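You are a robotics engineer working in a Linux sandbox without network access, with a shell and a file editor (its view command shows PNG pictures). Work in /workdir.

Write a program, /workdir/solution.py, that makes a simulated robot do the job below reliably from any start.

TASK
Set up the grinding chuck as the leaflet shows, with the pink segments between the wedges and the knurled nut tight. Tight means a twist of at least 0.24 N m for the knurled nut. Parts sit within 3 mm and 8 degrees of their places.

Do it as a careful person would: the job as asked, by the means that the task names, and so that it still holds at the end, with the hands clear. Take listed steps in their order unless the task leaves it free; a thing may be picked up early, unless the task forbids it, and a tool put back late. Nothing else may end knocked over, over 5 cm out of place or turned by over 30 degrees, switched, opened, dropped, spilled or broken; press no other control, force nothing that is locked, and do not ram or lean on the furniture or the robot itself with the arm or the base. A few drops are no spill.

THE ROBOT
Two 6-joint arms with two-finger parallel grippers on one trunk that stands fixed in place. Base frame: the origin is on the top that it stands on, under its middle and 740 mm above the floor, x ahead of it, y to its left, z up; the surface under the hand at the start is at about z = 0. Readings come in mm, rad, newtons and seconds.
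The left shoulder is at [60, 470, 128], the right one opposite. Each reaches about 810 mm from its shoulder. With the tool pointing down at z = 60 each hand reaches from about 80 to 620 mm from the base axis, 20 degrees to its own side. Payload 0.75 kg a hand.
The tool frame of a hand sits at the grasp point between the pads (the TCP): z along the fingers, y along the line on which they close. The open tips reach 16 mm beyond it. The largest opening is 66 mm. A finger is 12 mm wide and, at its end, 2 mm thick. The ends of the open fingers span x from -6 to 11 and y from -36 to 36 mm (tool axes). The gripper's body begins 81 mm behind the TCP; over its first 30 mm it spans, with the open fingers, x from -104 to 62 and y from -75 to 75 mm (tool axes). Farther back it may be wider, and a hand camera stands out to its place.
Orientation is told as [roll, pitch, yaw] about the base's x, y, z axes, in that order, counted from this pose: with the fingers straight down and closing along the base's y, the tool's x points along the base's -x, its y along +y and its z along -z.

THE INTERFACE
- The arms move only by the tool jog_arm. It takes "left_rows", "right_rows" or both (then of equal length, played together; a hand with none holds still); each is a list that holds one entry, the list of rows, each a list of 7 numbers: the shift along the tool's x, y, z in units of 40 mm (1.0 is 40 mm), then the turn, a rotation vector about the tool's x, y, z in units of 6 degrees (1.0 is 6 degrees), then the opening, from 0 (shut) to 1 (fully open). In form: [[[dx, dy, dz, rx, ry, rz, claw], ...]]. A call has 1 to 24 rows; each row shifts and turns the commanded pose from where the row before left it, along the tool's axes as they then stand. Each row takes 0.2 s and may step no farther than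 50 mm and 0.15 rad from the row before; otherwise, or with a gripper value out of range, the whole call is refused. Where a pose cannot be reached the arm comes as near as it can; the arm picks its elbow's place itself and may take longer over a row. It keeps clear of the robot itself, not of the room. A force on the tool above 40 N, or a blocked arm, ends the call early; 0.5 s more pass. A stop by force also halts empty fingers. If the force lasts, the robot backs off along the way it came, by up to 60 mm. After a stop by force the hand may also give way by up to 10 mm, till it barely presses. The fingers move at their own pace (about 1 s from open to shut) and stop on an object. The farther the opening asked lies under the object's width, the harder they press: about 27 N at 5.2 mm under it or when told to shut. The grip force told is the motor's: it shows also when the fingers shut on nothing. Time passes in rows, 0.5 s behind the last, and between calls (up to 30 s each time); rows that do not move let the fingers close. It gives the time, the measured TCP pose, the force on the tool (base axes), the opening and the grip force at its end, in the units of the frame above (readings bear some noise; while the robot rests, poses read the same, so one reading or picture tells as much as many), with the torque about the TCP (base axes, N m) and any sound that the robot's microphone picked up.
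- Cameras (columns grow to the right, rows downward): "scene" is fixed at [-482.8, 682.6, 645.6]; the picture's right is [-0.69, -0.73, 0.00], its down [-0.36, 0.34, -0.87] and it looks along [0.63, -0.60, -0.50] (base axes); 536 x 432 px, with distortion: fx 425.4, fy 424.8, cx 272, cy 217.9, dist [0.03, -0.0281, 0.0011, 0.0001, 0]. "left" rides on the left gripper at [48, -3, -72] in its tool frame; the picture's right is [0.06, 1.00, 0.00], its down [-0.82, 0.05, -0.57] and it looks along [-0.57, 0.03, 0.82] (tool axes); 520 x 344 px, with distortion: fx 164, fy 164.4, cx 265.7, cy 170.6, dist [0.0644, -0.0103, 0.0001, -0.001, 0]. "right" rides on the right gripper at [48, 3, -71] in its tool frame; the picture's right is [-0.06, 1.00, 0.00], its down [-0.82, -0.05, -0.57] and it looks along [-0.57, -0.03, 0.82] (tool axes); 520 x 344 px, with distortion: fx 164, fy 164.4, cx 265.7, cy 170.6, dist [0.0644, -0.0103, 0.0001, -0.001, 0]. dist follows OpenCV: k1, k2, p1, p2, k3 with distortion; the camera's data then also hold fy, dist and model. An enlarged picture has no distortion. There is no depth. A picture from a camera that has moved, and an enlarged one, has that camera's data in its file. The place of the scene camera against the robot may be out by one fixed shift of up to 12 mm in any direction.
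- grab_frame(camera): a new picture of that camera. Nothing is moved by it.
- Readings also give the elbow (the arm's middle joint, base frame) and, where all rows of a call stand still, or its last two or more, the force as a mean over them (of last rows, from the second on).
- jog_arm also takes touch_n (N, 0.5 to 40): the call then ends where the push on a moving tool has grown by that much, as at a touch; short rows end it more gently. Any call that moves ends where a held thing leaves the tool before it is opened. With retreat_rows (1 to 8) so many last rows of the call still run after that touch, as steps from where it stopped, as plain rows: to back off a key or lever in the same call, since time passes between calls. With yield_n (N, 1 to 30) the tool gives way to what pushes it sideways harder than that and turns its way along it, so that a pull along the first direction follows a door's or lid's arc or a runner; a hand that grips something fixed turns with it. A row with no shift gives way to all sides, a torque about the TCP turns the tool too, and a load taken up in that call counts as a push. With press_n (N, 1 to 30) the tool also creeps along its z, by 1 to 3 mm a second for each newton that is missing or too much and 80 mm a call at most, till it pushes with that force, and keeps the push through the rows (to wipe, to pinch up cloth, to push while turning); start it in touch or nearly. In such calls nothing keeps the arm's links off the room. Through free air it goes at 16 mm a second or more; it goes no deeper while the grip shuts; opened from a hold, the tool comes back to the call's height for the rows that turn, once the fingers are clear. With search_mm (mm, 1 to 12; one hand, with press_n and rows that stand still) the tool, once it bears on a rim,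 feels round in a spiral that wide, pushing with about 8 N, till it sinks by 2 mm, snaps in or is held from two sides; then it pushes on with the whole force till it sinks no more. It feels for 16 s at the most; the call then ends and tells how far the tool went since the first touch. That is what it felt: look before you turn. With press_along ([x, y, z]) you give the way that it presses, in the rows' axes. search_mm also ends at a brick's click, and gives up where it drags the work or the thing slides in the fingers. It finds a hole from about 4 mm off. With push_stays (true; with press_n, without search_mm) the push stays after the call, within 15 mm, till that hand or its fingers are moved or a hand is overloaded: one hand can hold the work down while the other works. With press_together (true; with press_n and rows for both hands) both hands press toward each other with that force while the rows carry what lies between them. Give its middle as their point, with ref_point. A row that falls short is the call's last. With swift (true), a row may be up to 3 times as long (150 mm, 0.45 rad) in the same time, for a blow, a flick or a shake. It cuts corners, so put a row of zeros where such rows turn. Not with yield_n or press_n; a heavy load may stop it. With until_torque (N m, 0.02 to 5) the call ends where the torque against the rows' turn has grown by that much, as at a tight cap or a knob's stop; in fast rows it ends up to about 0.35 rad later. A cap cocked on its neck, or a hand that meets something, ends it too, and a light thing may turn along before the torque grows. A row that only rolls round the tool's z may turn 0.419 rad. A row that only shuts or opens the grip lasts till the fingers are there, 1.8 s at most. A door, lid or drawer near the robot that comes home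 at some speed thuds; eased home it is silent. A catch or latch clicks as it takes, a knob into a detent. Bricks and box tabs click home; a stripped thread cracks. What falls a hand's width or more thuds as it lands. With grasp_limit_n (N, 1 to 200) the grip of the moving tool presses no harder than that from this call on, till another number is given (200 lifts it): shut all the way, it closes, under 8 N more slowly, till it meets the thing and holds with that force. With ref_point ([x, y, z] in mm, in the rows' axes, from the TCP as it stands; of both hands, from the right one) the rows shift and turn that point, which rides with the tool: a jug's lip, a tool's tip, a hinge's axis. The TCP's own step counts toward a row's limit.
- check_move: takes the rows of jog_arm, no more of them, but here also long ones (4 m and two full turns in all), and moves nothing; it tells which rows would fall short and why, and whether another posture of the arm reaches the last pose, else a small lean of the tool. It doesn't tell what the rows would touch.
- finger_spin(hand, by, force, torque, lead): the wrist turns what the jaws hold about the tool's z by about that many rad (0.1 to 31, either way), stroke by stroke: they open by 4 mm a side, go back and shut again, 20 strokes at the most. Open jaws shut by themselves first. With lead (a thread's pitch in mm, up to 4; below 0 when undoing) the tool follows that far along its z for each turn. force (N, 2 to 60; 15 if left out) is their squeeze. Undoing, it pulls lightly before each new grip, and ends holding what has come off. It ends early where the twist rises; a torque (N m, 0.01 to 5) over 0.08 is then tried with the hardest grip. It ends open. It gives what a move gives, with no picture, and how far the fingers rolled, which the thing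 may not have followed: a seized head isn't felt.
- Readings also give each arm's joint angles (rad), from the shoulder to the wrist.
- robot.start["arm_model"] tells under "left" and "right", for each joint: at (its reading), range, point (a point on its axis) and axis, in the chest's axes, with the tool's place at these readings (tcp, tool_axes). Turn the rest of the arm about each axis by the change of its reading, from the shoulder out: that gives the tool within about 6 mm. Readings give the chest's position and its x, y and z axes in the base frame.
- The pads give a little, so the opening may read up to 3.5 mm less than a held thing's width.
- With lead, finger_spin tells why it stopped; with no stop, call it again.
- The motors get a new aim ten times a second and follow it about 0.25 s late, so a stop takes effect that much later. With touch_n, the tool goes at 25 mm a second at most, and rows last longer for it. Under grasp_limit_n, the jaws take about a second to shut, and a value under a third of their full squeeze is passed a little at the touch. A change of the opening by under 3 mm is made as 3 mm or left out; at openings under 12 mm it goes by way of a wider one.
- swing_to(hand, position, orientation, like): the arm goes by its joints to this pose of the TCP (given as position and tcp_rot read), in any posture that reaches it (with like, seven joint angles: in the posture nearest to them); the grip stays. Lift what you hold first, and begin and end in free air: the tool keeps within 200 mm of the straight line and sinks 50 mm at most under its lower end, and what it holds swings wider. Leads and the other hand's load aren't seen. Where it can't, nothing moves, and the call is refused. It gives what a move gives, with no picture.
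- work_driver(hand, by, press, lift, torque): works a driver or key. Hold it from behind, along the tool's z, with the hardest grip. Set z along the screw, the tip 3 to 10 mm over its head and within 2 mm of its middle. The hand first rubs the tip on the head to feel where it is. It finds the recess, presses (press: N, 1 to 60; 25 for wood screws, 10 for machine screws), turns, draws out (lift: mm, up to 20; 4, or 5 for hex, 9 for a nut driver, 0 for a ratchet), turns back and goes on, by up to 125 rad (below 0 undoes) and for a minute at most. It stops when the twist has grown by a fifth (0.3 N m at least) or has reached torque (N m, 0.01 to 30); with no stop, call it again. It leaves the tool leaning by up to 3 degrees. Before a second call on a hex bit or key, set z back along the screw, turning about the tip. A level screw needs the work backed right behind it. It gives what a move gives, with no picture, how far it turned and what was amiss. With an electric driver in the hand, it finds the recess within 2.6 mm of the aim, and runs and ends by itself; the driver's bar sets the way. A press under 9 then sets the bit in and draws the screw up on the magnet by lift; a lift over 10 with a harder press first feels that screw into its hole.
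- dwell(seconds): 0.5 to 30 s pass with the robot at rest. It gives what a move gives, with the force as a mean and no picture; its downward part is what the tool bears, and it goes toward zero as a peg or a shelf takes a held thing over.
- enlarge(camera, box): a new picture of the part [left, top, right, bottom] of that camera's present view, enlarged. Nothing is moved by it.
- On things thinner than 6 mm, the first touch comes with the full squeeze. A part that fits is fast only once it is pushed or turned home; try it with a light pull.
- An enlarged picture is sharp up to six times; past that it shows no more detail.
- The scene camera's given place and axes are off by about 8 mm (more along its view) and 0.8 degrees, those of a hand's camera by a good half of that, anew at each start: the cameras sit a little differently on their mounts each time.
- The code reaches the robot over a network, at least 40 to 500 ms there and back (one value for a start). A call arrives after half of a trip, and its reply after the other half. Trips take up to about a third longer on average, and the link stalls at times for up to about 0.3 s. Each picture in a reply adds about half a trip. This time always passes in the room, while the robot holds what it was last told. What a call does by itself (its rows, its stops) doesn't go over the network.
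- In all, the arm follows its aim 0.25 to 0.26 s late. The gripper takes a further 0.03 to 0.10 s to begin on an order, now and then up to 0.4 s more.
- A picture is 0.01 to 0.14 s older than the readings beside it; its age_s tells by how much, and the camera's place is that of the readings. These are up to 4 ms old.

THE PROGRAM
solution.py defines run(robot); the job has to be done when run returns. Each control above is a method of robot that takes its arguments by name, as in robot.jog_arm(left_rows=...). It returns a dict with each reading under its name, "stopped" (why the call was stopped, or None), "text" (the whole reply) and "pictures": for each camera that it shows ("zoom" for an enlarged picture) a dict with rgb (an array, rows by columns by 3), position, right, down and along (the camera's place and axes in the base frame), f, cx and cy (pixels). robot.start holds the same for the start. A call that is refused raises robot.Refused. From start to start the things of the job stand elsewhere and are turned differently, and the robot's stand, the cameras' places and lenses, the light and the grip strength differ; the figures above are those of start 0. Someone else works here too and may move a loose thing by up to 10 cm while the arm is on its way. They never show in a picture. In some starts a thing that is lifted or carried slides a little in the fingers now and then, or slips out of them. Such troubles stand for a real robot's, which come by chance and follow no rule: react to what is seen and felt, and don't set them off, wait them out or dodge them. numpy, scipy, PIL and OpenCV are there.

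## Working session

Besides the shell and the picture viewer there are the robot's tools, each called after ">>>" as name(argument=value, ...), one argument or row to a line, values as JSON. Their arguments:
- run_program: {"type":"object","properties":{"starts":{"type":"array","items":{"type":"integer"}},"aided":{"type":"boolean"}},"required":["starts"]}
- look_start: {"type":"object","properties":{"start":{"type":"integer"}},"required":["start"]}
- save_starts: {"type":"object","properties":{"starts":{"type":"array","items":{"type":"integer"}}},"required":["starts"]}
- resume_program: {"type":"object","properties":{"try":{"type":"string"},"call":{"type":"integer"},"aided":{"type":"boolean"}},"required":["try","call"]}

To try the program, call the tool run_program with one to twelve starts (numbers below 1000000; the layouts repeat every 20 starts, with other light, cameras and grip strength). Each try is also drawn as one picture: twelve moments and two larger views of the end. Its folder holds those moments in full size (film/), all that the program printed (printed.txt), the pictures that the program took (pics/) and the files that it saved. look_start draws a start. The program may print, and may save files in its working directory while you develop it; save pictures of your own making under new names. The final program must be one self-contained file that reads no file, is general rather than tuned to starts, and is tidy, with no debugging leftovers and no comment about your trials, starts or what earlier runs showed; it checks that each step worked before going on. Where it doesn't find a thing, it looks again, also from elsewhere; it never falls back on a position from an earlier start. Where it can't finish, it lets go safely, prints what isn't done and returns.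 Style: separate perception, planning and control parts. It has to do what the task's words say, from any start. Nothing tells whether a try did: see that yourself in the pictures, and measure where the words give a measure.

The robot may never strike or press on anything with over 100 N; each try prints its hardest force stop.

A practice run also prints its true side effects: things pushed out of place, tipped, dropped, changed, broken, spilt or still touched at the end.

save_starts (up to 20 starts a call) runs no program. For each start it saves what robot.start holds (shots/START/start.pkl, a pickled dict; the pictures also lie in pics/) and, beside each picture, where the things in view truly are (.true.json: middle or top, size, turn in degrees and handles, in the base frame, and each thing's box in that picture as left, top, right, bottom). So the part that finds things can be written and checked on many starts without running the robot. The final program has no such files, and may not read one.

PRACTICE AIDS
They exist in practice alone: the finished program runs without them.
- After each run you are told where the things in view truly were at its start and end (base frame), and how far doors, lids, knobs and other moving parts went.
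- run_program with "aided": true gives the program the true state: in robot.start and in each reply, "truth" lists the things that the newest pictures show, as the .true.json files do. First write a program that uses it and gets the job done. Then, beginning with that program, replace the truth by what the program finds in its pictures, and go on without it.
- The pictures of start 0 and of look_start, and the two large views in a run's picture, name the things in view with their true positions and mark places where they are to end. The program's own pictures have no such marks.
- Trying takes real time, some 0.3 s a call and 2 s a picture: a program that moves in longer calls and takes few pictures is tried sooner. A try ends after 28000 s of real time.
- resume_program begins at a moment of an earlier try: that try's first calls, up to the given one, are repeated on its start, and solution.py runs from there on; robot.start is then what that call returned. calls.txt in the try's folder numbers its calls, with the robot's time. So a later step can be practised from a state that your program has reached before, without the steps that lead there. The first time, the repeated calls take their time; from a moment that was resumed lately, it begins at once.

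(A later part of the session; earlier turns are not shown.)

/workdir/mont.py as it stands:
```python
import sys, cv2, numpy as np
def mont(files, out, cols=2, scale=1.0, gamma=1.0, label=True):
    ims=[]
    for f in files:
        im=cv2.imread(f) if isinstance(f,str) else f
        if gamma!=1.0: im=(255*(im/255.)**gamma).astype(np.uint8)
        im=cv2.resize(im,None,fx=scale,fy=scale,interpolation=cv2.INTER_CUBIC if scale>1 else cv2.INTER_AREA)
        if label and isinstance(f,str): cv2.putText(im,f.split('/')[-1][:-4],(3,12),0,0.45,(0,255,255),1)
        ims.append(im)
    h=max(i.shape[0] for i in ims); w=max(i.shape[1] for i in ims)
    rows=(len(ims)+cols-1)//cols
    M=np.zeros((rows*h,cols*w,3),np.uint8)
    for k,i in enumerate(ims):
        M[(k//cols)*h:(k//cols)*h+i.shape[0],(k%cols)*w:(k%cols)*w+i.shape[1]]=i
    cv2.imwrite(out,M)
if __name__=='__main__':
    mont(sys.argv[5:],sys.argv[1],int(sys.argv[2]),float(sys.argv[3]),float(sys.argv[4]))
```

View /workdir/v/a.png

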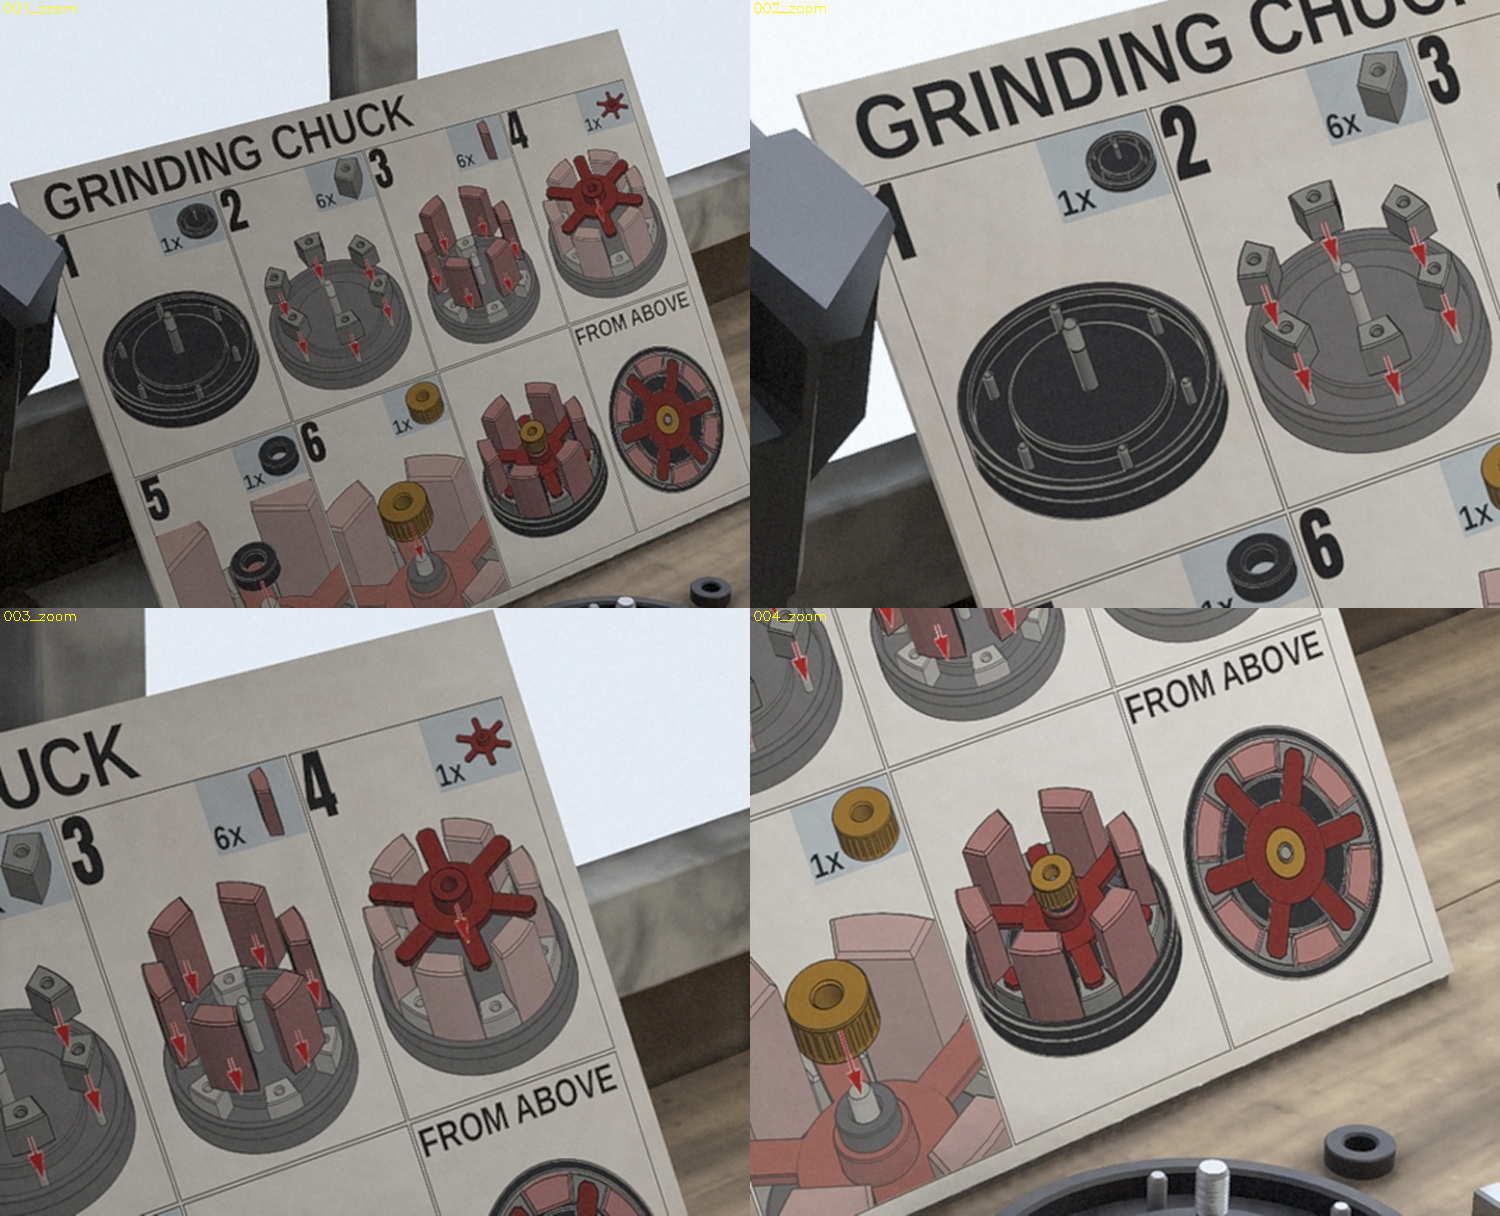

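View /workdir/v/b.png

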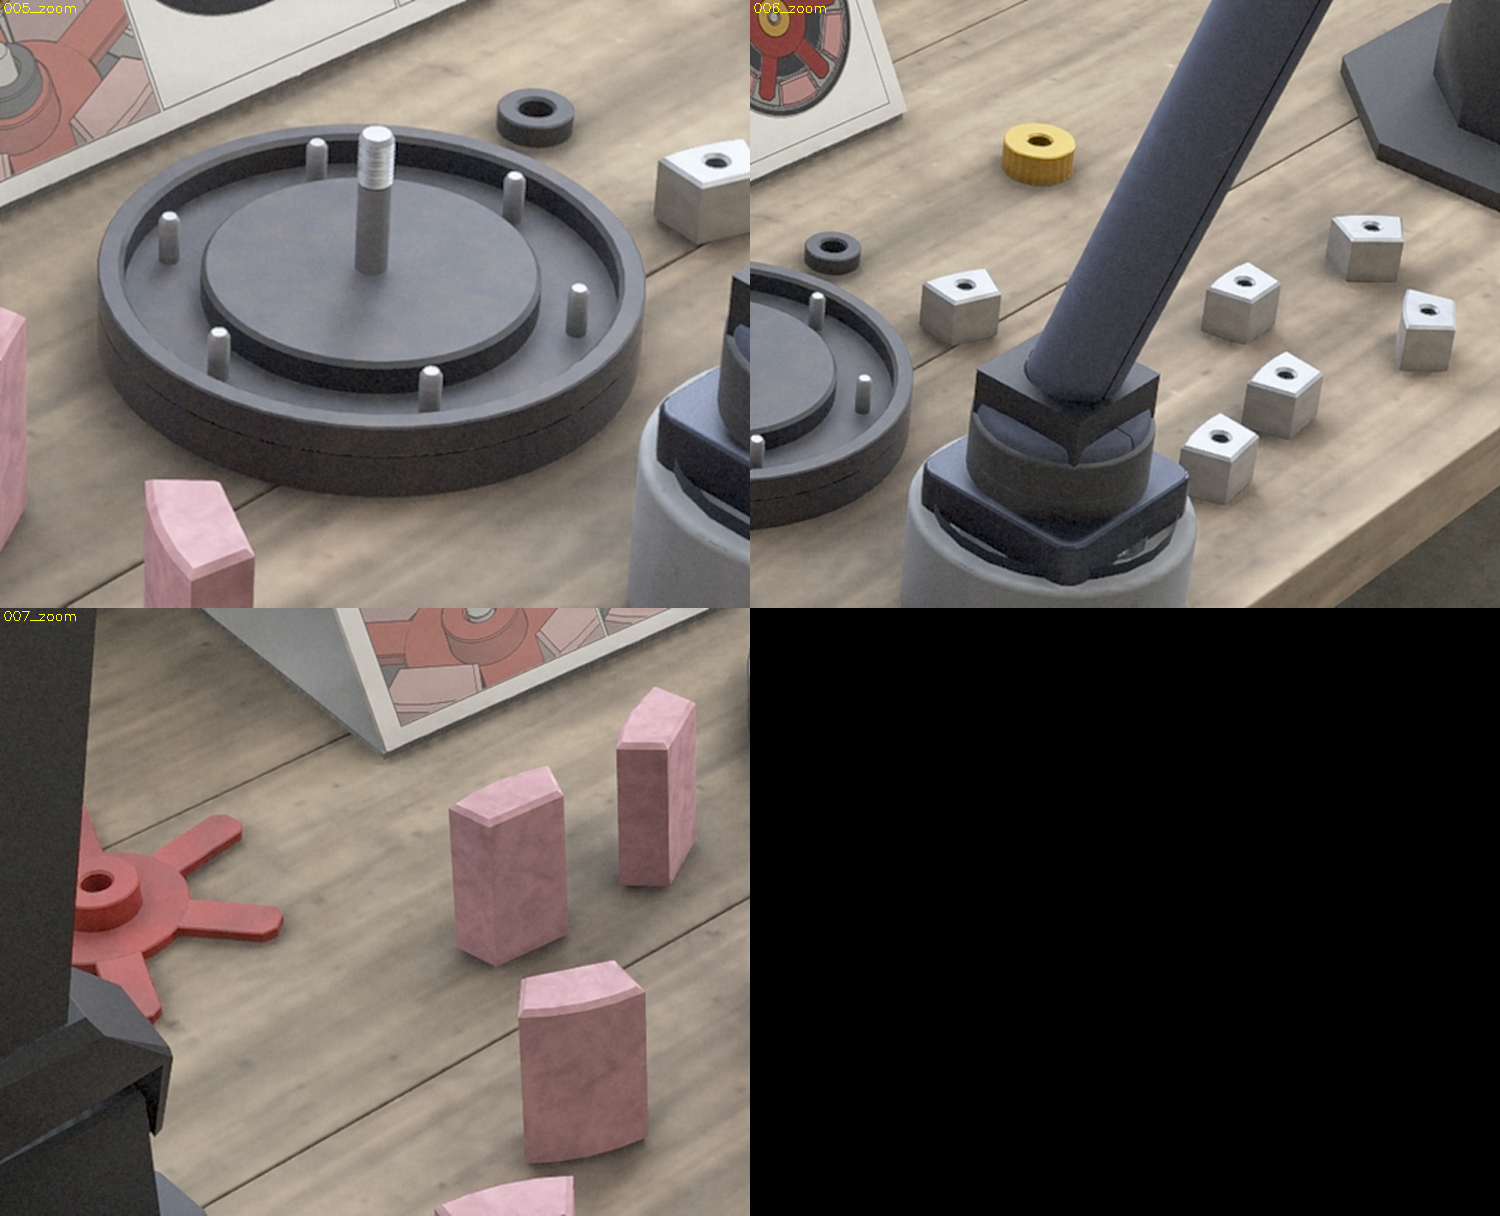

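```bash
cd /workdir; python3 - <<'EOF'
import cv2, numpy as np
from mont import mont
ims=[]
for s in range(20):
    im=cv2.imread(f'shots/{s}/pics/000_scene.png')
    im=im.copy(); cv2.putText(im,str(s),(5,25),0,0.9,(0,0,255),2)
    ims.append(im)
mont(ims[:9],'v/a.png',3,1.0,0.7)
mont(ims[9:],'v/b.png',4,0.9,0.7)
EOF
python3 - <<'EOF'
import json,pickle,numpy as np
for s in range(20):
    d=pickle.load(open(f'/workdir/shots/{s}/start.pkl','rb'))
    th={}
    for c in ['scene','left','right']:
        for t in json.load(open(f'/workdir/shots/{s}/pics/000_{c}.true.json'))['things']:
            th[(t['name'],tuple(t['centre']))]=t
    print(s, d['left_position'], d['right_position'], d['pictures']['scene']['position'], d['chest position'], d['pictures']['left']['f'],d['pictures']['right']['f'],d['pictures']['left']['rgb'].shape)
    names=sorted(set(k[0] for k in th))
    for n in names:
        L=[t for k,t in th.items() if k[0]==n]
        print('   ',n,len(L),L[0]['size'],[(int(t['centre'][0]),int(t['centre'][1]),int(t['yaw'])) for t in L])
EOF
```

```text
0 [322.8, 479.1, 261.7] [300.5, -470.0, 326.4] [-482.8  682.6  645.6] [-0.1, 0.1, 128.0] 164.0 164.0 (344, 520, 3)
    grinding segment 6 [20.0, 41.0, 64.0] [(169, 212, -5), (171, 145, 30), (14, 334, -24), (75, 155, 63), (6, 172, -8), (75, 259, 155)]
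    knurled nut 1 [32.0, 32.0, 15.0] [(201, -247, -118)]
    star clamp 1 [132.0, 118.0, 16.0] [(279, 314, -19)]
    steel wedge 6 [20.0, 30.0, 22.0] [(3, -108, 8), (0, -244, 33), (62, -207, 2), (138, -119, -20), (12, -163, 6), (52, -283, -43)]
    thick washer 1 [24.0, 24.0, 8.0] [(210, -120, 77)]
1 [323.6, 447.0, 317.2] [300.5, -470.2, 326.2] [-412.3  516.7  866.5] [0.0, 0.1, 127.9] 164.0 164.0 (344, 520, 3)
    grinding segment 6 [20.0, 41.0, 64.0] [(160, 134, 19), (45, 116, 2), (33, 320, -68), (105, 179, -23), (43, 262, 115), (110, 344, -117)]
    knurled nut 1 [32.0, 32.0, 15.0] [(292, -280, -110)]
    star clamp 1 [132.0, 118.0, 16.0] [(247, 347, -14)]
    steel wedge 6 [20.0, 30.0, 22.0] [(25, -90, 26), (187, -215, -12), (45, -332, 36), (192, -164, 142), (196, -271, 13), (204, -338, 19)]
    thick washer 1 [24.0, 24.0, 8.0] [(256, -141, 59)]
2 [344.4, 452.8, 283.7] [299.8, -469.7, 279.5] [-542.8  504.2  766. ] [0.1, 0.2, 128.1] 164.0 164.0 (344, 520, 3)
    grinding segment 6 [20.0, 41.0, 64.0] [(27, 138, 28), (23, 206, -9), (48, 339, -15), (215, 147, -35), (161, 191, -20), (139, 259, -82)]
    knurled nut 1 [32.0, 32.0, 15.0] [(213, -241, -69)]
    punch case 1 [125.0, 42.0, 17.0] [(25, -695, -2)]
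    star clamp 1 [132.0, 118.0, 16.0] [(257, 308, 161)]
    steel wedge 6 [20.0, 30.0, 22.0] [(31, -162, -7), (82, -206, -16), (86, -261, 3), (203, -129, -22), (130, -230, -33), (112, -318, -27)]
    thick washer 1 [24.0, 24.0, 8.0] [(139, -129, -36)]
3 [337.3, 486.0, 272.5] [289.6, 1.2, 222.8] [-493.1 -620.  1101.7] [0.1, -0.0, 127.8] 164.0 164.0 (344, 520, 3)
    grinding segment 6 [20.0, 41.0, 64.0] [(170, 174, 32), (9, 208, 23), (134, 349, -32), (18, 104, -41), (104, 181, -8), (-11, 282, -20)]
    knurled nut 1 [32.0, 32.0, 15.0] [(222, -189, -87)]
    leaflet 1 [420.0, 193.0, 265.0] [(372, 2, -90)]
    star clamp 1 [132.0, 118.0, 16.0] [(309, 345, 99)]
    steel wedge 6 [20.0, 30.0, 22.0] [(55, -144, -160), (75, -236, 115), (21, -283, 5), (139, -169, 35), (198, -276, -1), (200, -325, 2)]
    thick washer 1 [24.0, 24.0, 8.0] [(-12, -88, 11)]
4 [318.1, 427.3, 289.2] [300.6, -469.8, 326.2] [-417.7 -696.5  705.6] [-0.1, -0.0, 127.9] 164.0 164.0 (344, 520, 3)
    grinding segment 6 [20.0, 41.0, 64.0] [(41, 147, 115), (11, 257, -3), (67, 331, 135), (164, 218, -26), (77, 242, -35), (138, 305, -9)]
    knurled nut 1 [32.0, 32.0, 15.0] [(226, -276, -2)]
    star clamp 1 [132.0, 118.0, 16.0] [(245, 376, -103)]
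    steel wedge 6 [20.0, 30.0, 22.0] [(165, -215, 0), (63, -181, -2), (-1, -192, 35), (226, -190, -21), (124, -231, -20), (31, -291, -129)]
    thick washer 1 [24.0, 24.0, 8.0] [(133, 143, 27)]
5 [314.7, 331.0, 340.8] [300.4, -470.0, 326.0] [-227.9  477.7  907.1] [-0.1, 0.1, 128.1] 164.0 164.0 (344, 520, 3)
    grinding segment 6 [20.0, 41.0, 64.0] [(-3, 112, 26), (167, 268, 11), (-3, 227, -20), (81, 122, -46), (76, 237, -84), (17, 292, -157)]
    knurled nut 1 [32.0, 32.0, 15.0] [(213, -241, -71)]
    leaflet 1 [420.0, 193.0, 265.0] [(378, -114, -87)]
    star clamp 1 [132.0, 118.0, 16.0] [(295, 320, 116)]
    steel wedge 6 [20.0, 30.0, 22.0] [(39, -145, -11), (61, -210, 19), (-23, -192, -2), (154, -112, -15), (122, -222, -14), (152, -341, -6)]
6 [333.3, 433.8, 294.5] [300.8, -470.3, 326.1] [-183.6 -543.3  940.5] [0.0, 0.1, 128.2] 164.0 164.0 (344, 520, 3)
    grinding segment 6 [20.0, 41.0, 64.0] [(32, 132, 20), (30, 243, -19), (2, 308, 18), (91, 127, -22), (150, 137, -25), (74, 201, -4)]
    knurled nut 1 [32.0, 32.0, 15.0] [(243, -222, -105)]
    star clamp 1 [132.0, 118.0, 16.0] [(200, 263, 72)]
    steel wedge 6 [20.0, 30.0, 22.0] [(27, -79, 97), (6, -164, 62), (-8, -291, 32), (74, -144, 20), (141, -231, 121), (131, -287, 3)]
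    thick washer 1 [24.0, 24.0, 8.0] [(370, -266, -14)]
7 [379.5, 435.6, 266.6] [290.2, -3.2, 221.1] [-450.6 -480.8  674.3] [0.0, -0.2, 127.7] 164.0 164.0 (344, 520, 3)
    chuck body 1 [156.0, 156.0, 68.0] [(165, 0, -90)]
    grinding segment 5 [20.0, 41.0, 64.0] [(20, 120, -12), (148, 140, 1), (22, 289, 21), (212, 184, -32), (4, 226, -10)]
    knurled nut 1 [32.0, 32.0, 15.0] [(187, -281, 141)]
    leaflet 1 [420.0, 193.0, 265.0] [(371, -43, -91)]
    star clamp 1 [132.0, 118.0, 16.0] [(224, 327, 45)]
    steel wedge 6 [20.0, 30.0, 22.0] [(41, -89, 85), (80, -159, 17), (48, -288, -14), (157, -167, 46), (89, -228, -11), (222, -223, -45)]
    thick washer 1 [24.0, 24.0, 8.0] [(-9, -227, 22)]
8 [360.3, 213.0, 224.0] [344.4, -82.2, 223.2] [-179.4  473.7  848.8] [-0.1, 0.0, 128.1] 164.0 164.0 (344, 520, 3)
    grinding segment 6 [20.0, 41.0, 64.0] [(-10, 97, -165), (146, 113, -4), (36, 171, 21), (64, 95, -36), (191, 85, 7), (136, 233, 0)]
    knurled nut 1 [32.0, 32.0, 15.0] [(184, -247, -73)]
    leaflet 1 [420.0, 193.0, 265.0] [(372, -67, -88)]
    star clamp 1 [132.0, 118.0, 16.0] [(228, 302, -95)]
    steel wedge 6 [20.0, 30.0, 22.0] [(38, -181, 157), (71, -249, -9), (189, -350, -17), (95, -178, -15), (236, -181, -14), (65, -315, 26)]
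    thick washer 1 [24.0, 24.0, 8.0] [(129, -338, -64)]
9 [307.8, 283.8, 257.5] [289.8, 0.7, 221.4] [-573.9 -565.1 1028.8] [-0.1, 0.2, 128.1] 164.0 164.0 (344, 520, 3)
    grinding segment 6 [20.0, 41.0, 64.0] [(4, 124, 27), (18, 222, 8), (21, 325, -1), (61, 124, -37), (174, 120, -3), (148, 332, -24)]
    knurled nut 1 [32.0, 32.0, 15.0] [(217, -132, -125)]
    leaflet 1 [420.0, 193.0, 265.0] [(372, -10, -92)]
    star clamp 1 [132.0, 118.0, 16.0] [(274, 323, -31)]
    steel wedge 6 [20.0, 30.0, 22.0] [(60, -152, 92), (22, -202, 6), (174, -337, -3), (138, -156, -48), (115, -208, 14), (178, -242, -43)]
    thick washer 1 [24.0, 24.0, 8.0] [(-12, -88, -165)]
10 [348.9, 231.8, 255.6] [332.4, -122.0, 222.7] [-254.1  397.6  858.6] [0.0, -0.1, 128.0] 164.0 164.0 (344, 520, 3)
    grinding segment 6 [20.0, 41.0, 64.0] [(51, 91, -179), (0, 148, -2), (48, 236, -17), (101, 80, -16), (159, 94, -7), (-4, 222, 18)]
    knurled nut 1 [32.0, 32.0, 15.0] [(172, -278, -83)]
    leaflet 1 [420.0, 193.0, 265.0] [(369, -131, -87)]
    star clamp 1 [132.0, 118.0, 16.0] [(203, 232, -81)]
    steel wedge 6 [20.0, 30.0, 22.0] [(46, -115, 137), (53, -202, 139), (-2, -229, -80), (204, -218, 22), (67, -267, 86), (228, -381, -13)]
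    thick washer 1 [24.0, 24.0, 8.0] [(221, -164, -99)]
11 [276.1, 349.5, 300.2] [300.0, -470.5, 296.9] [-715.7 -793.5  877.1] [-0.0, 0.0, 128.2] 164.0 164.0 (344, 520, 3)
    grinding segment 6 [20.0, 41.0, 64.0] [(23, 87, -20), (176, 186, -66), (41, 343, -24), (97, 174, -4), (35, 174, 5), (14, 261, 40)]
    knurled nut 1 [32.0, 32.0, 15.0] [(208, -200, 12)]
    leaflet 1 [420.0, 193.0, 265.0] [(394, 0, -90)]
    star clamp 1 [132.0, 118.0, 16.0] [(257, 308, -14)]
    steel wedge 6 [20.0, 30.0, 22.0] [(27, -133, 3), (7, -245, 142), (-12, -160, 8), (77, -153, 22), (260, -235, -40), (99, -238, 12)]
    thick washer 1 [24.0, 24.0, 8.0] [(155, 136, 113)]
12 [348.1, 381.3, 255.8] [300.9, -469.4, 326.4] [-503.3  536.7  752.3] [0.1, -0.1, 128.1] 164.0 164.0 (344, 520, 3)
    grinding segment 6 [20.0, 41.0, 64.0] [(8, 149, -4), (25, 244, 4), (9, 333, 10), (167, 145, -6), (81, 200, 42), (170, 230, 104)]
    knurled nut 1 [32.0, 32.0, 15.0] [(218, -211, 170)]
    leaflet 1 [420.0, 193.0, 265.0] [(373, -105, -87)]
    star clamp 1 [132.0, 118.0, 16.0] [(245, 367, 128)]
    steel wedge 6 [20.0, 30.0, 22.0] [(175, -148, -44), (33, -190, 21), (55, -321, -17), (168, -205, 21), (234, -263, -8), (228, -316, 8)]
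    thick washer 1 [24.0, 24.0, 8.0] [(79, -238, 165)]
13 [325.4, 482.2, 341.8] [300.4, -470.1, 326.3] [-585.9  944.4  866.2] [-0.0, 0.0, 127.9] 164.0 164.0 (344, 520, 3)
    grinding segment 6 [20.0, 41.0, 64.0] [(150, 240, -1), (149, 173, -32), (-1, 202, 93), (208, 184, -3), (103, 260, 13), (5, 301, -58)]
    knurled nut 1 [32.0, 32.0, 15.0] [(228, -148, -64)]
    star clamp 1 [132.0, 118.0, 16.0] [(316, 330, 75)]
    steel wedge 6 [20.0, 30.0, 22.0] [(17, -103, 1), (205, -204, 0), (24, -237, 25), (104, -140, -105), (194, -263, -15), (144, -251, 49)]
    thick washer 1 [24.0, 24.0, 8.0] [(269, -271, 65)]
14 [326.8, 474.6, 277.1] [300.7, -470.1, 326.1] [-398.4 -470.9  905. ] [0.1, 0.0, 128.1] 164.0 164.0 (344, 520, 3)
    grinding segment 6 [20.0, 41.0, 64.0] [(34, 78, -15), (20, 244, 12), (155, 237, 5), (206, 182, -109), (25, 179, -24), (158, 332, -8)]
    knurled nut 1 [32.0, 32.0, 15.0] [(228, -242, -75)]
    star clamp 1 [132.0, 118.0, 16.0] [(270, 332, 113)]
    steel wedge 6 [20.0, 30.0, 22.0] [(22, -106, 27), (172, -209, -1), (58, -254, 19), (112, -124, -125), (168, -124, -28), (130, -297, -19)]
    thick washer 1 [24.0, 24.0, 8.0] [(276, -318, -20)]
15 [301.0, 291.4, 335.2] [289.9, -2.7, 222.0] [-407.3 -520.2  731.6] [-0.0, 0.1, 128.1] 164.0 164.0 (344, 520, 3)
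    grinding segment 6 [20.0, 41.0, 64.0] [(5, 159, -8), (0, 96, 3), (-9, 317, 4), (145, 214, -4), (138, 148, 31), (83, 238, 40)]
    knurled nut 1 [32.0, 32.0, 15.0] [(264, -290, -62)]
    leaflet 1 [420.0, 193.0, 265.0] [(384, -20, -92)]
    star clamp 1 [132.0, 118.0, 16.0] [(236, 293, 92)]
    steel wedge 6 [20.0, 30.0, 22.0] [(165, -112, 137), (67, -179, 30), (10, -260, 33), (107, -126, 13), (240, -193, 27), (170, -183, -32)]
    thick washer 1 [24.0, 24.0, 8.0] [(41, -68, -14)]
16 [323.0, 418.1, 277.3] [290.1, 2.3, 221.4] [-402.6 -424.3  797.5] [-0.0, 0.1, 128.1] 164.0 164.0 (344, 520, 3)
    grinding segment 6 [20.0, 41.0, 64.0] [(136, 237, 10), (-4, 159, -40), (10, 225, 12), (194, 199, -112), (135, 153, -8), (60, 311, 21)]
    knurled nut 1 [32.0, 32.0, 15.0] [(181, -269, -80)]
    leaflet 1 [420.0, 193.0, 265.0] [(390, -71, -88)]
    star clamp 1 [132.0, 118.0, 16.0] [(246, 369, -59)]
    steel wedge 6 [20.0, 30.0, 22.0] [(21, -192, 19), (188, -199, -18), (86, -267, 15), (185, -133, 34), (119, -196, 18), (74, -205, 161)]
    thick washer 1 [24.0, 24.0, 8.0] [(195, -321, -59)]
17 [295.2, 296.9, 271.8] [289.7, -11.8, 221.4] [-149.   502.8  903.2] [0.1, -0.0, 128.1] 164.0 164.0 (344, 520, 3)
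    grinding segment 6 [20.0, 41.0, 64.0] [(14, 82, -10), (24, 172, 21), (35, 254, -25), (97, 124, -23), (98, 200, 3), (23, 328, -8)]
    knurled nut 1 [32.0, 32.0, 15.0] [(245, -260, -86)]
    leaflet 1 [420.0, 193.0, 265.0] [(390, 18, -89)]
    star clamp 1 [132.0, 118.0, 16.0] [(201, 213, -92)]
    steel wedge 6 [20.0, 30.0, 22.0] [(52, -81, -37), (189, -259, -25), (45, -297, -178), (220, -141, -78), (80, -211, -11), (33, -207, -5)]
    thick washer 1 [24.0, 24.0, 8.0] [(310, -286, -127)]
18 [315.0, 276.0, 255.1] [289.6, -19.4, 221.8] [-570.8 -637.1  955.1] [-0.1, -0.0, 127.9] 164.0 164.0 (344, 520, 3)
    grinding segment 6 [20.0, 41.0, 64.0] [(14, 114, -109), (44, 180, -25), (-10, 195, -27), (143, 131, 3), (204, 135, -18), (0, 259, -21)]
    knurled nut 1 [32.0, 32.0, 15.0] [(262, -242, -69)]
    leaflet 1 [420.0, 193.0, 265.0] [(387, 30, -88)]
    star clamp 1 [132.0, 118.0, 16.0] [(198, 247, 0)]
    steel wedge 6 [20.0, 30.0, 22.0] [(37, -118, 26), (45, -232, 14), (3, -204, 2), (178, -169, 20), (229, -150, -125), (143, -310, -60)]
    thick washer 1 [24.0, 24.0, 8.0] [(205, -246, 168)]
19 [297.6, 332.8, 301.2] [290.0, 1.0, 220.9] [-380.6 -372.3  864.4] [0.2, 0.2, 127.7] 164.0 164.0 (344, 520, 3)
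    grinding segment 6 [20.0, 41.0, 64.0] [(148, 143, -11), (-3, 241, -37), (27, 314, -12), (-4, 90, -27), (95, 191, 14), (159, 223, 2)]
    knurled nut 1 [32.0, 32.0, 15.0] [(198, -136, -146)]
    leaflet 1 [420.0, 193.0, 265.0] [(377, -21, -89)]
    star clamp 1 [132.0, 118.0, 16.0] [(226, 365, 79)]
    steel wedge 6 [20.0, 30.0, 22.0] [(47, -170, -43), (-13, -125, 7), (-2, -293, 39), (47, -108, 26), (181, -260, 144), (201, -331, -4)]
    thick washer 1 [24.0, 24.0, 8.0] [(187, -203, 145)]
```

View /workdir/v/a.png

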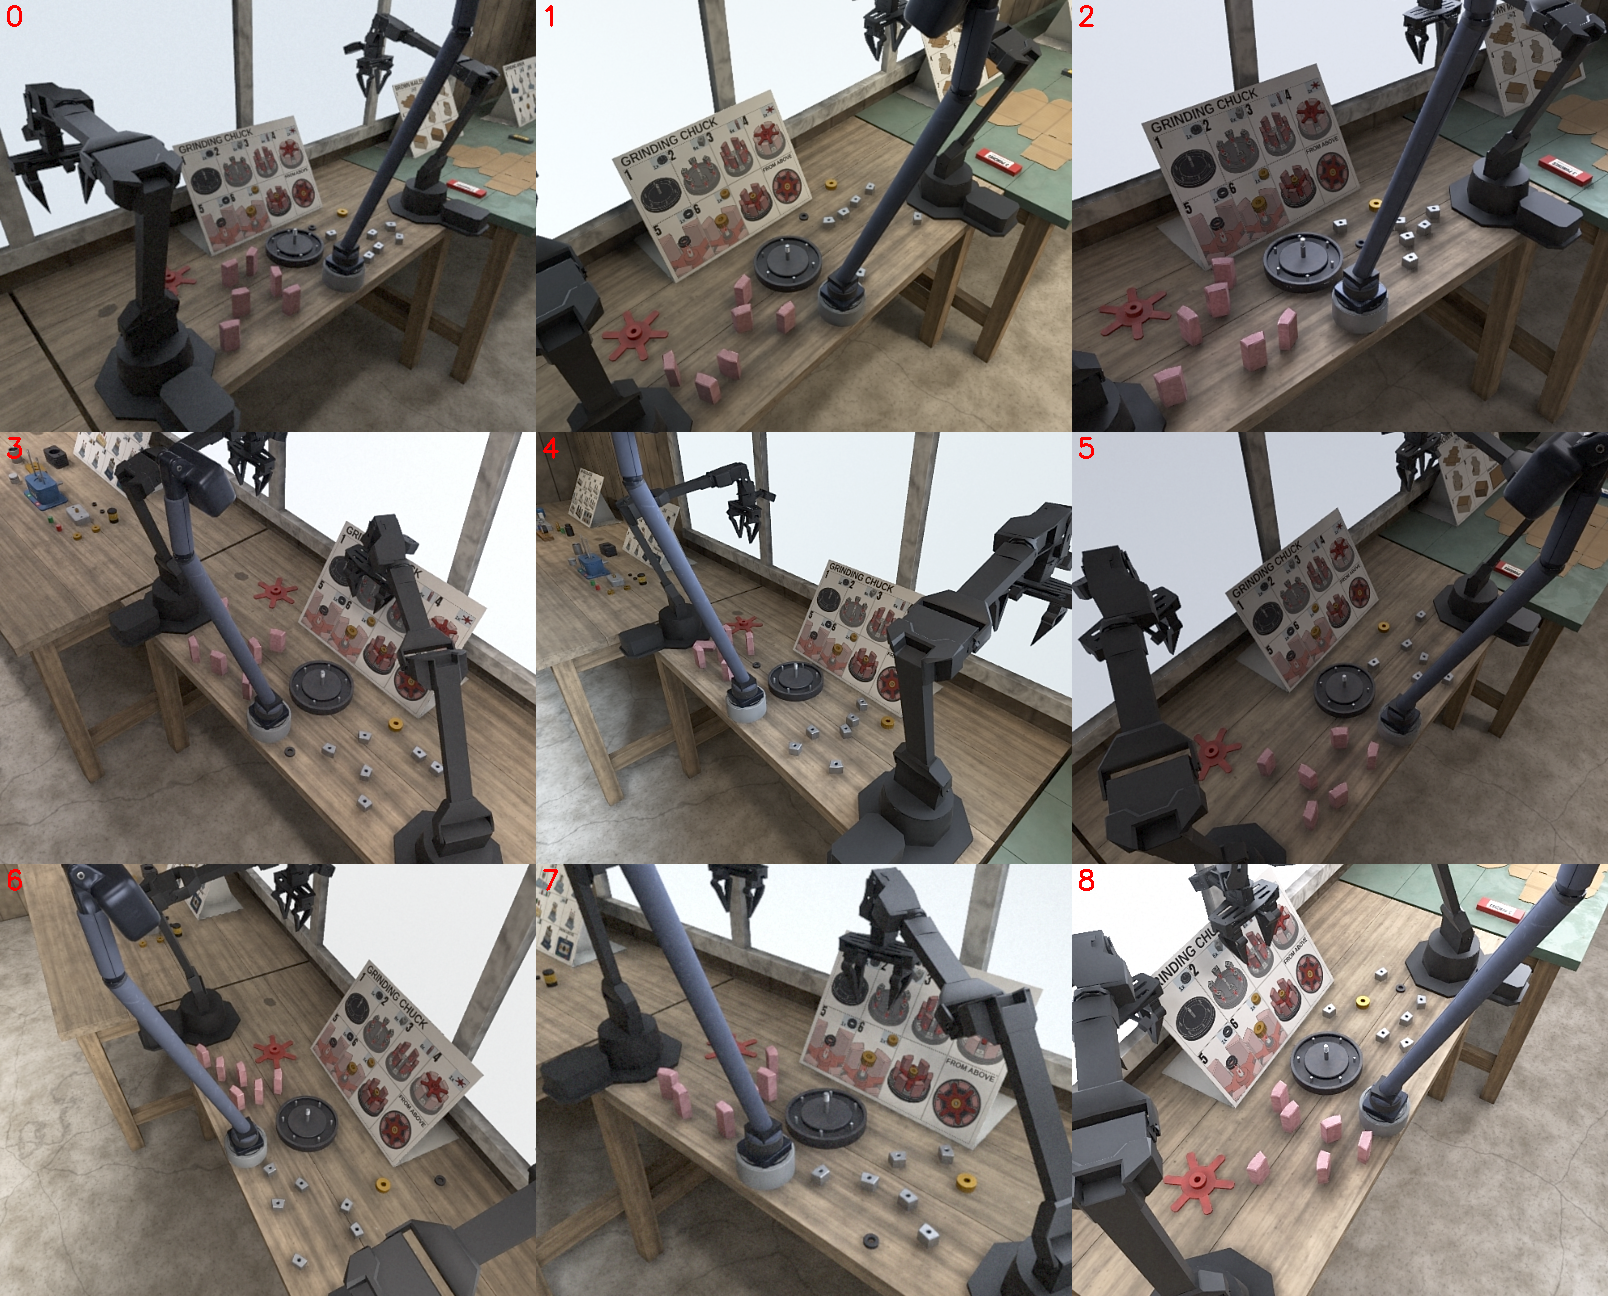

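View /workdir/v/b.png

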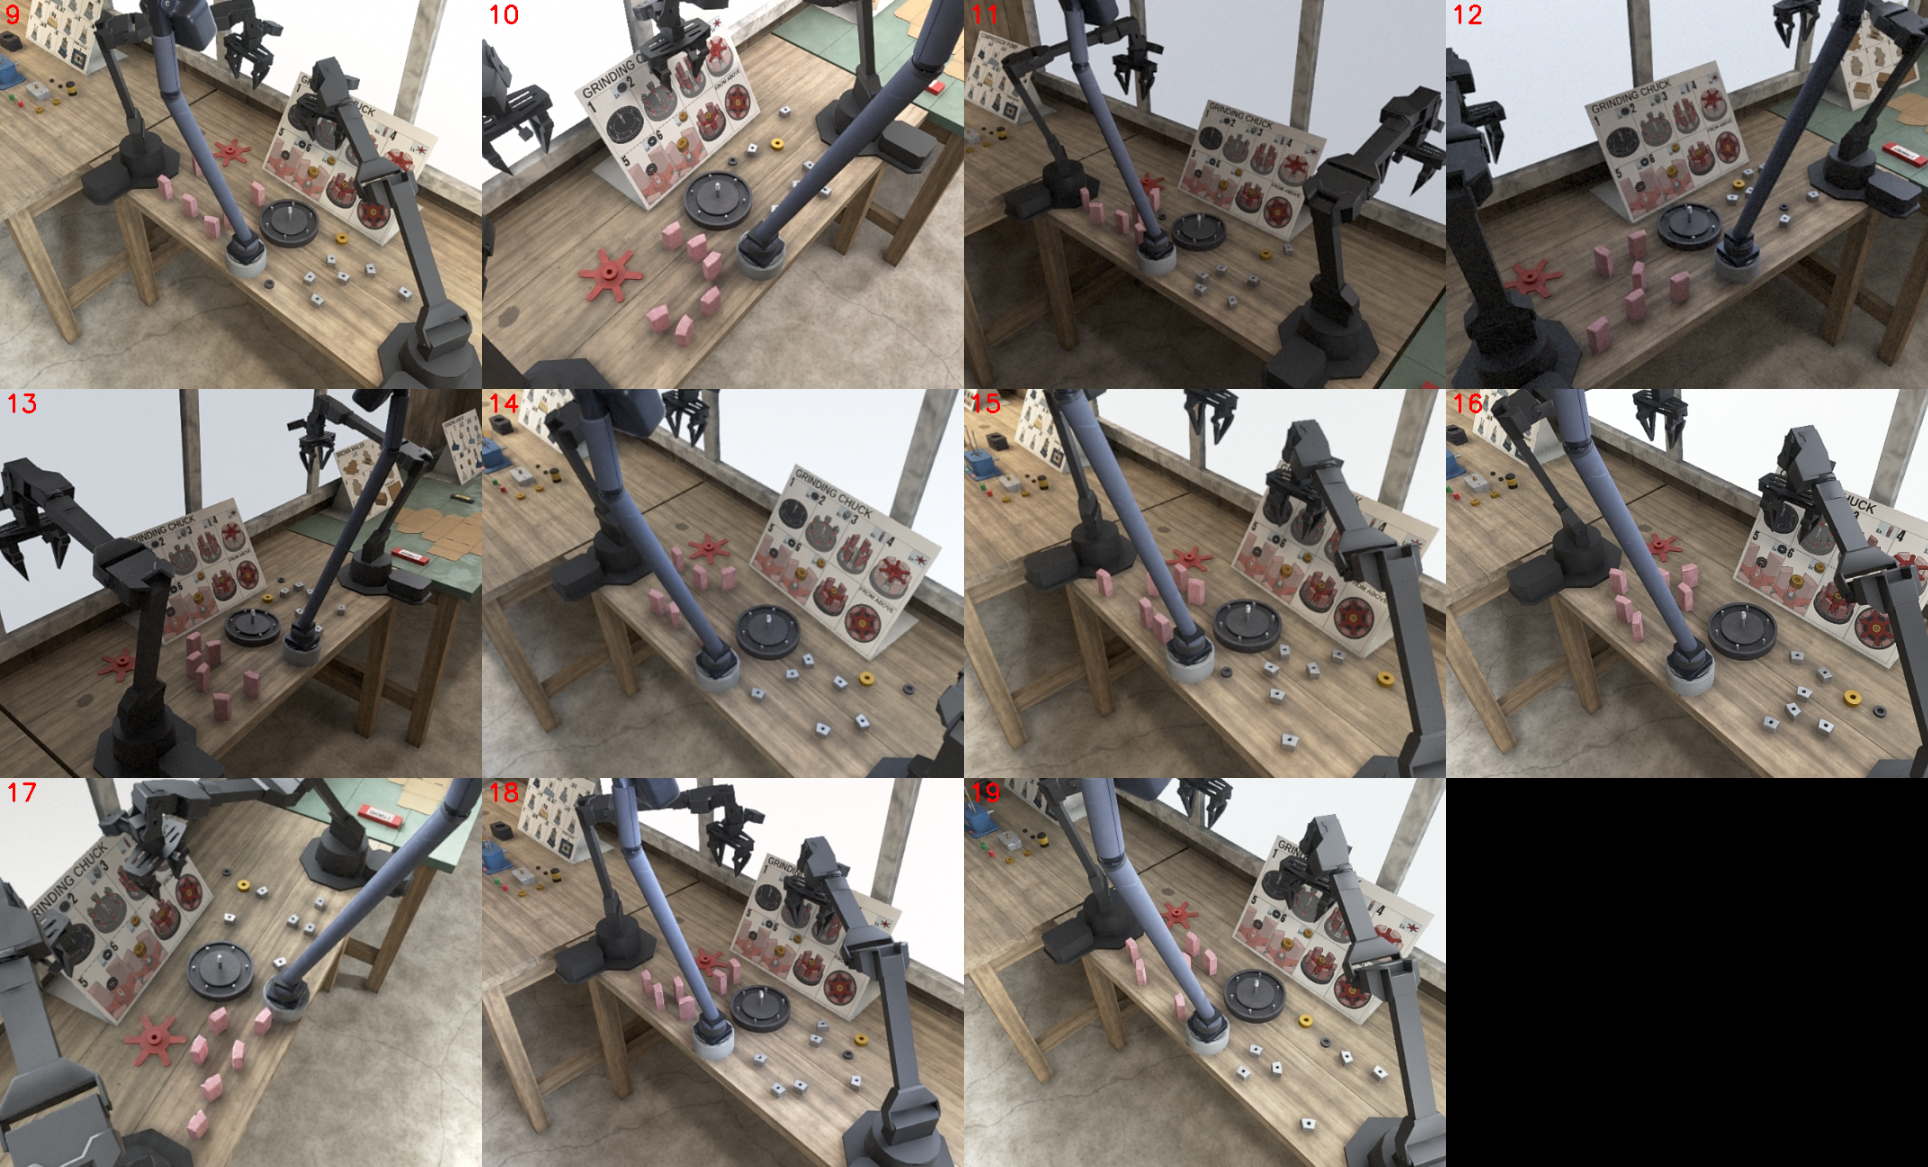

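```bash
cd /workdir; cat > solution.py <<'EOF'
import pickle, time, numpy as np
from scipy.spatial.transform import Rotation as Rot
R0=np.diag([-1.,1,-1])
def rot(rpy): return Rot.from_euler('xyz',rpy).as_matrix()@R0
LOG=[]
class Arm:
    def __init__(s,robot,side):
        s.r=robot; s.side=side; s.p=np.array(robot.start[side+'_position']); s.R=rot(robot.start[side+'_tcp_rot']); s.g=1.0
    def rows(s,p,R,step=30,ang=0.14,hold=0):
        d=np.array(p,float)-s.p; rv=Rot.from_matrix(s.R.T@R).as_rotvec()
        n=max(1,int(np.ceil(max(np.linalg.norm(d)/step,np.linalg.norm(rv)/ang))))
        out=[]
        for i in range(n):
            out.append(list(s.R.T@d/n/40)+list(np.degrees(rv/n)/6)+[s.g])
            s.R=s.R@Rot.from_rotvec(rv/n).as_matrix()
        s.p=np.array(p,float)
        return out+[[0]*6+[s.g]]*hold
    def go(s,p,rpy,**k):
        rows=s.rows(p,rot(np.radians(rpy)),**k)
        while rows:
            t=time.time()
            r=s.r.jog_arm(**{s.side+'_rows':[[[float(x) for x in a] for a in rows[:24]]]}); rows=rows[24:]
            LOG.append((s.side,s.p.copy(),s.R.copy(),r))
            print('cmd',s.p,rpy,'got',r[s.side+'_position'],np.degrees(r[s.side+'_tcp_rot']).round(1),r[s.side+'_contact_force'],r['stopped'],list(r['pictures']),r['time_s'],round(time.time()-t,2))
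        return r
def run(robot):
    print(dir(robot))
    a=Arm(robot,'right')
    r=a.go([200,-300,200],[0,0,30])
    print(r['text'])
    r=a.go([150,-200,150],[0,0,60])
    r=a.go([150,-200,150],[0,0,60])
    for i in range(6):
        r=a.go([150,-200+i+1,150],[0,0,60])
    for i in range(4):
        r=a.go([150,-200+5-i,150],[0,0,60])
    t=time.time(); r=robot.dwell(seconds=1); print(r['text'],time.time()-t)
    t=time.time(); r=robot.grab_frame(camera='right'); print(r['text'],time.time()-t, list(r)); LOG.append(r)
    r=a.go([165,-60,130],[0,0,90])
    t=time.time(); r=robot.grab_frame(camera='right'); print(time.time()-t); LOG.append(r)
    t=time.time(); r=robot.enlarge(camera='right',box=[130,0,390,172]); print(r['text'],time.time()-t,list(r)); LOG.append(r)
    r=a.go([165,0,100],[0,0,90])
    r=robot.grab_frame(camera='right'); LOG.append(r)
    r=robot.enlarge(camera='right',box=[130,0,390,172]); LOG.append(r)
    r=robot.enlarge(camera='scene',box=[200,100,400,280]); LOG.append(r)
    pickle.dump(LOG,open('log.pkl','wb'))
EOF
```

```text
(no output)
```

>>> run_program(
  starts=[0],
  aided=true,
)

```text
start 0: the program ran to its end; ended at 17 s after 22 calls; force stops 0; side effects: none; picture: runs/003_start0/film.png
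truly, at the start (base frame, mm): steel wedge middle [3.0, -108.0, 11.0], turned 8.0 degrees; grinding segment middle [169.0, 212.0, 32.0], turned -5.0 degrees; steel wedge middle [0.0, -244.0, 11.0], turned 33.0 degrees; grinding segment middle [171.0, 145.0, 32.0], turned 30.0 degrees; steel wedge middle [62.0, -207.0, 11.0], turned 2.0 degrees; grinding segment middle [14.0, 334.0, 32.0], turned -24.0 degrees; steel wedge middle [138.0, -119.0, 11.0], turned -20.0 degrees; grinding segment middle [75.0, 155.0, 32.0], turned 63.0 degrees; steel wedge middle [12.0, -163.0, 11.0], turned 6.0 degrees; grinding segment middle [6.0, 172.0, 32.0], turned -8.0 degrees; steel wedge middle [52.0, -283.0, 11.0], turned -43.0 degrees; grinding segment middle [75.0, 259.0, 32.0], turned 155.0 degrees; star clamp middle [279.0, 314.0, 8.0], turned -19.0 degrees; thick washer middle [210.0, -120.0, 4.0], turned 77.0 degrees; knurled nut middle [201.0, -247.0, 8.0], turned -118.0 degrees
truly, at the end (base frame, mm): steel wedge middle [3.0, -108.0, 11.0], turned 8.0 degrees; grinding segment middle [169.0, 212.0, 32.0], turned -5.0 degrees; steel wedge middle [0.0, -244.0, 11.0], turned 33.0 degrees; grinding segment middle [171.0, 145.0, 32.0], turned 30.0 degrees; steel wedge middle [62.0, -207.0, 11.0], turned 2.0 degrees; grinding segment middle [14.0, 334.0, 32.0], turned -24.0 degrees; steel wedge middle [138.0, -119.0, 11.0], turned -20.0 degrees; grinding segment middle [75.0, 155.0, 32.0], turned 63.0 degrees; steel wedge middle [12.0, -163.0, 11.0], turned 6.0 degrees; grinding segment middle [6.0, 172.0, 32.0], turned -8.0 degrees; steel wedge middle [52.0, -283.0, 11.0], turned -43.0 degrees; grinding segment middle [75.0, 259.0, 32.0], turned 155.0 degrees; star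 clamp middle [279.0, 314.0, 8.0], turned -19.0 degrees; thick washer middle [210.0, -120.0, 4.0], turned 77.0 degrees; knurled nut middle [201.0, -247.0, 8.0], turned -118.0 degrees; chuck body middle [165.0, 0.0, 34.0], turned -90.0 degrees
got [150.9, -205.4, 147.3] [-0.8  0.6 59.9] [-3.1, -11.8, -3.3] None [] 4.5 0.27
cmd [ 150. -199.  150.] [0, 0, 60] got [151.0, -203.9, 147.4] [-0.8  0.6 60. ] [-2.7, -11.3, -3.3] None [] 5.3 0.29
cmd [ 150. -198.  150.] [0, 0, 60] got [151.2, -202.7, 147.5] [-0.8  0.5 60.1] [-3.1, -11.5, -3.8] None [] 6.0 0.52
cmd [ 150. -197.  150.] [0, 0, 60] got [151.2, -201.2, 147.5] [-0.8  0.5 60.1] [-3.2, -11.9, -3.7] None [] 6.8 0.25
cmd [ 150. -196.  150.] [0, 0, 60] got [151.2, -200.9, 147.6] [-0.8  0.5 60.1] [-3.3, -10.8, -4.2] None [] 7.6 0.27
cmd [ 150. -195.  150.] [0, 0, 60] got [151.5, -198.9, 148.0] [-0.8  0.5 60.2] [-2.8, -11.6, -3.5] None [] 8.4 0.26
cmd [ 150. -194.  150.] [0, 0, 60] got [151.5, -198.3, 148.0] [-0.8  0.4 60.2] [-2.6, -11.9, -4.7] None [] 9.2 0.27
cmd [ 150. -195.  150.] [0, 0, 60] got [151.3, -198.0, 148.1] [-0.8  0.4 60.2] [-0.5, -4.9, -0.9] None [] 9.9 0.27
cmd [ 150. -196.  150.] [0, 0, 60] got [151.3, -197.9, 148.2] [-0.8  0.4 60.2] [-0.9, -4.5, -1.8] None [] 10.7 0.26
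cmd [ 150. -197.  150.] [0, 0, 60] got [151.3, -197.8, 148.2] [-0.8  0.4 60.2] [-0.1, 1.8, 0.6] None [] 11.5 0.54
cmd [ 150. -198.  150.] [0, 0, 60] got [151.3, -197.9, 148.2] [-0.8  0.4 60.2] [0.9, 5.1, 2.2] None [] 12.2 0.27
time_s: 13.8
left_position: [322.9, 479.1, 262.2]
left_tcp_rot: [0.0, 0.009, 0.002]
left_contact_force: [-0.3, 0.2, -0.9]
left_mean force: [-0.42, 0.25, -0.57]
left_moment: [0.03, -0.08, 0.06]
left_finger_gap: 65.9
left_grasp_force: 0.0
left_joint angles: [-0.035, -0.307, 0.0, 1.777, -0.002, 1.681, -0.033]
left_elbow: [26.1, 468.9, 432.1]
right_position: [151.3, -198.1, 148.0]
right_tcp_rot: [-0.014, 0.007, 1.051]
right_contact_force: [1.0, 5.2, 1.1]
right_mean force: [0.92, 5.23, 1.7]
right_moment: [0.02, -0.07, 0.02]
right_finger_gap: 65.9
right_grasp_force: 0.1
right_joint angles: [1.255, -0.19, 0.0, 2.053, -0.012, 1.29, 0.206]
right_elbow: [61.0, -467.9, 434.2]
chest position: [-0.1, 0.1, 128.0]
chest axes: [[1.0, 0.0, 0.0], [0.0, 1.0, 0.0], [0.0, 0.0, 1.0]] 0.3833632469177246
taken 0.4044616222381592 ['stopped', 'text', 'taken', 'truth', 'pictures']
cmd [165. -60. 130.] [0, 0, 90] got [167.9, -63.9, 125.7] [-0.5  0.8 89.6] [-4.4, -14.9, -3.6] None [] 15.5 0.48
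0.400022029876709
2.07 times; it has an f, cx and cy of its own 0.29891300201416016 ['stopped', 'text', '2.07 times; it has an f, cx and cy of its own', 'truth', 'pictures']
cmd [165.   0. 100.] [0, 0, 90] got [167.7, -3.9, 95.7] [-0.5  1.  90.2] [-4.1, -17.8, -4.0] None [] 16.9 0.38
```

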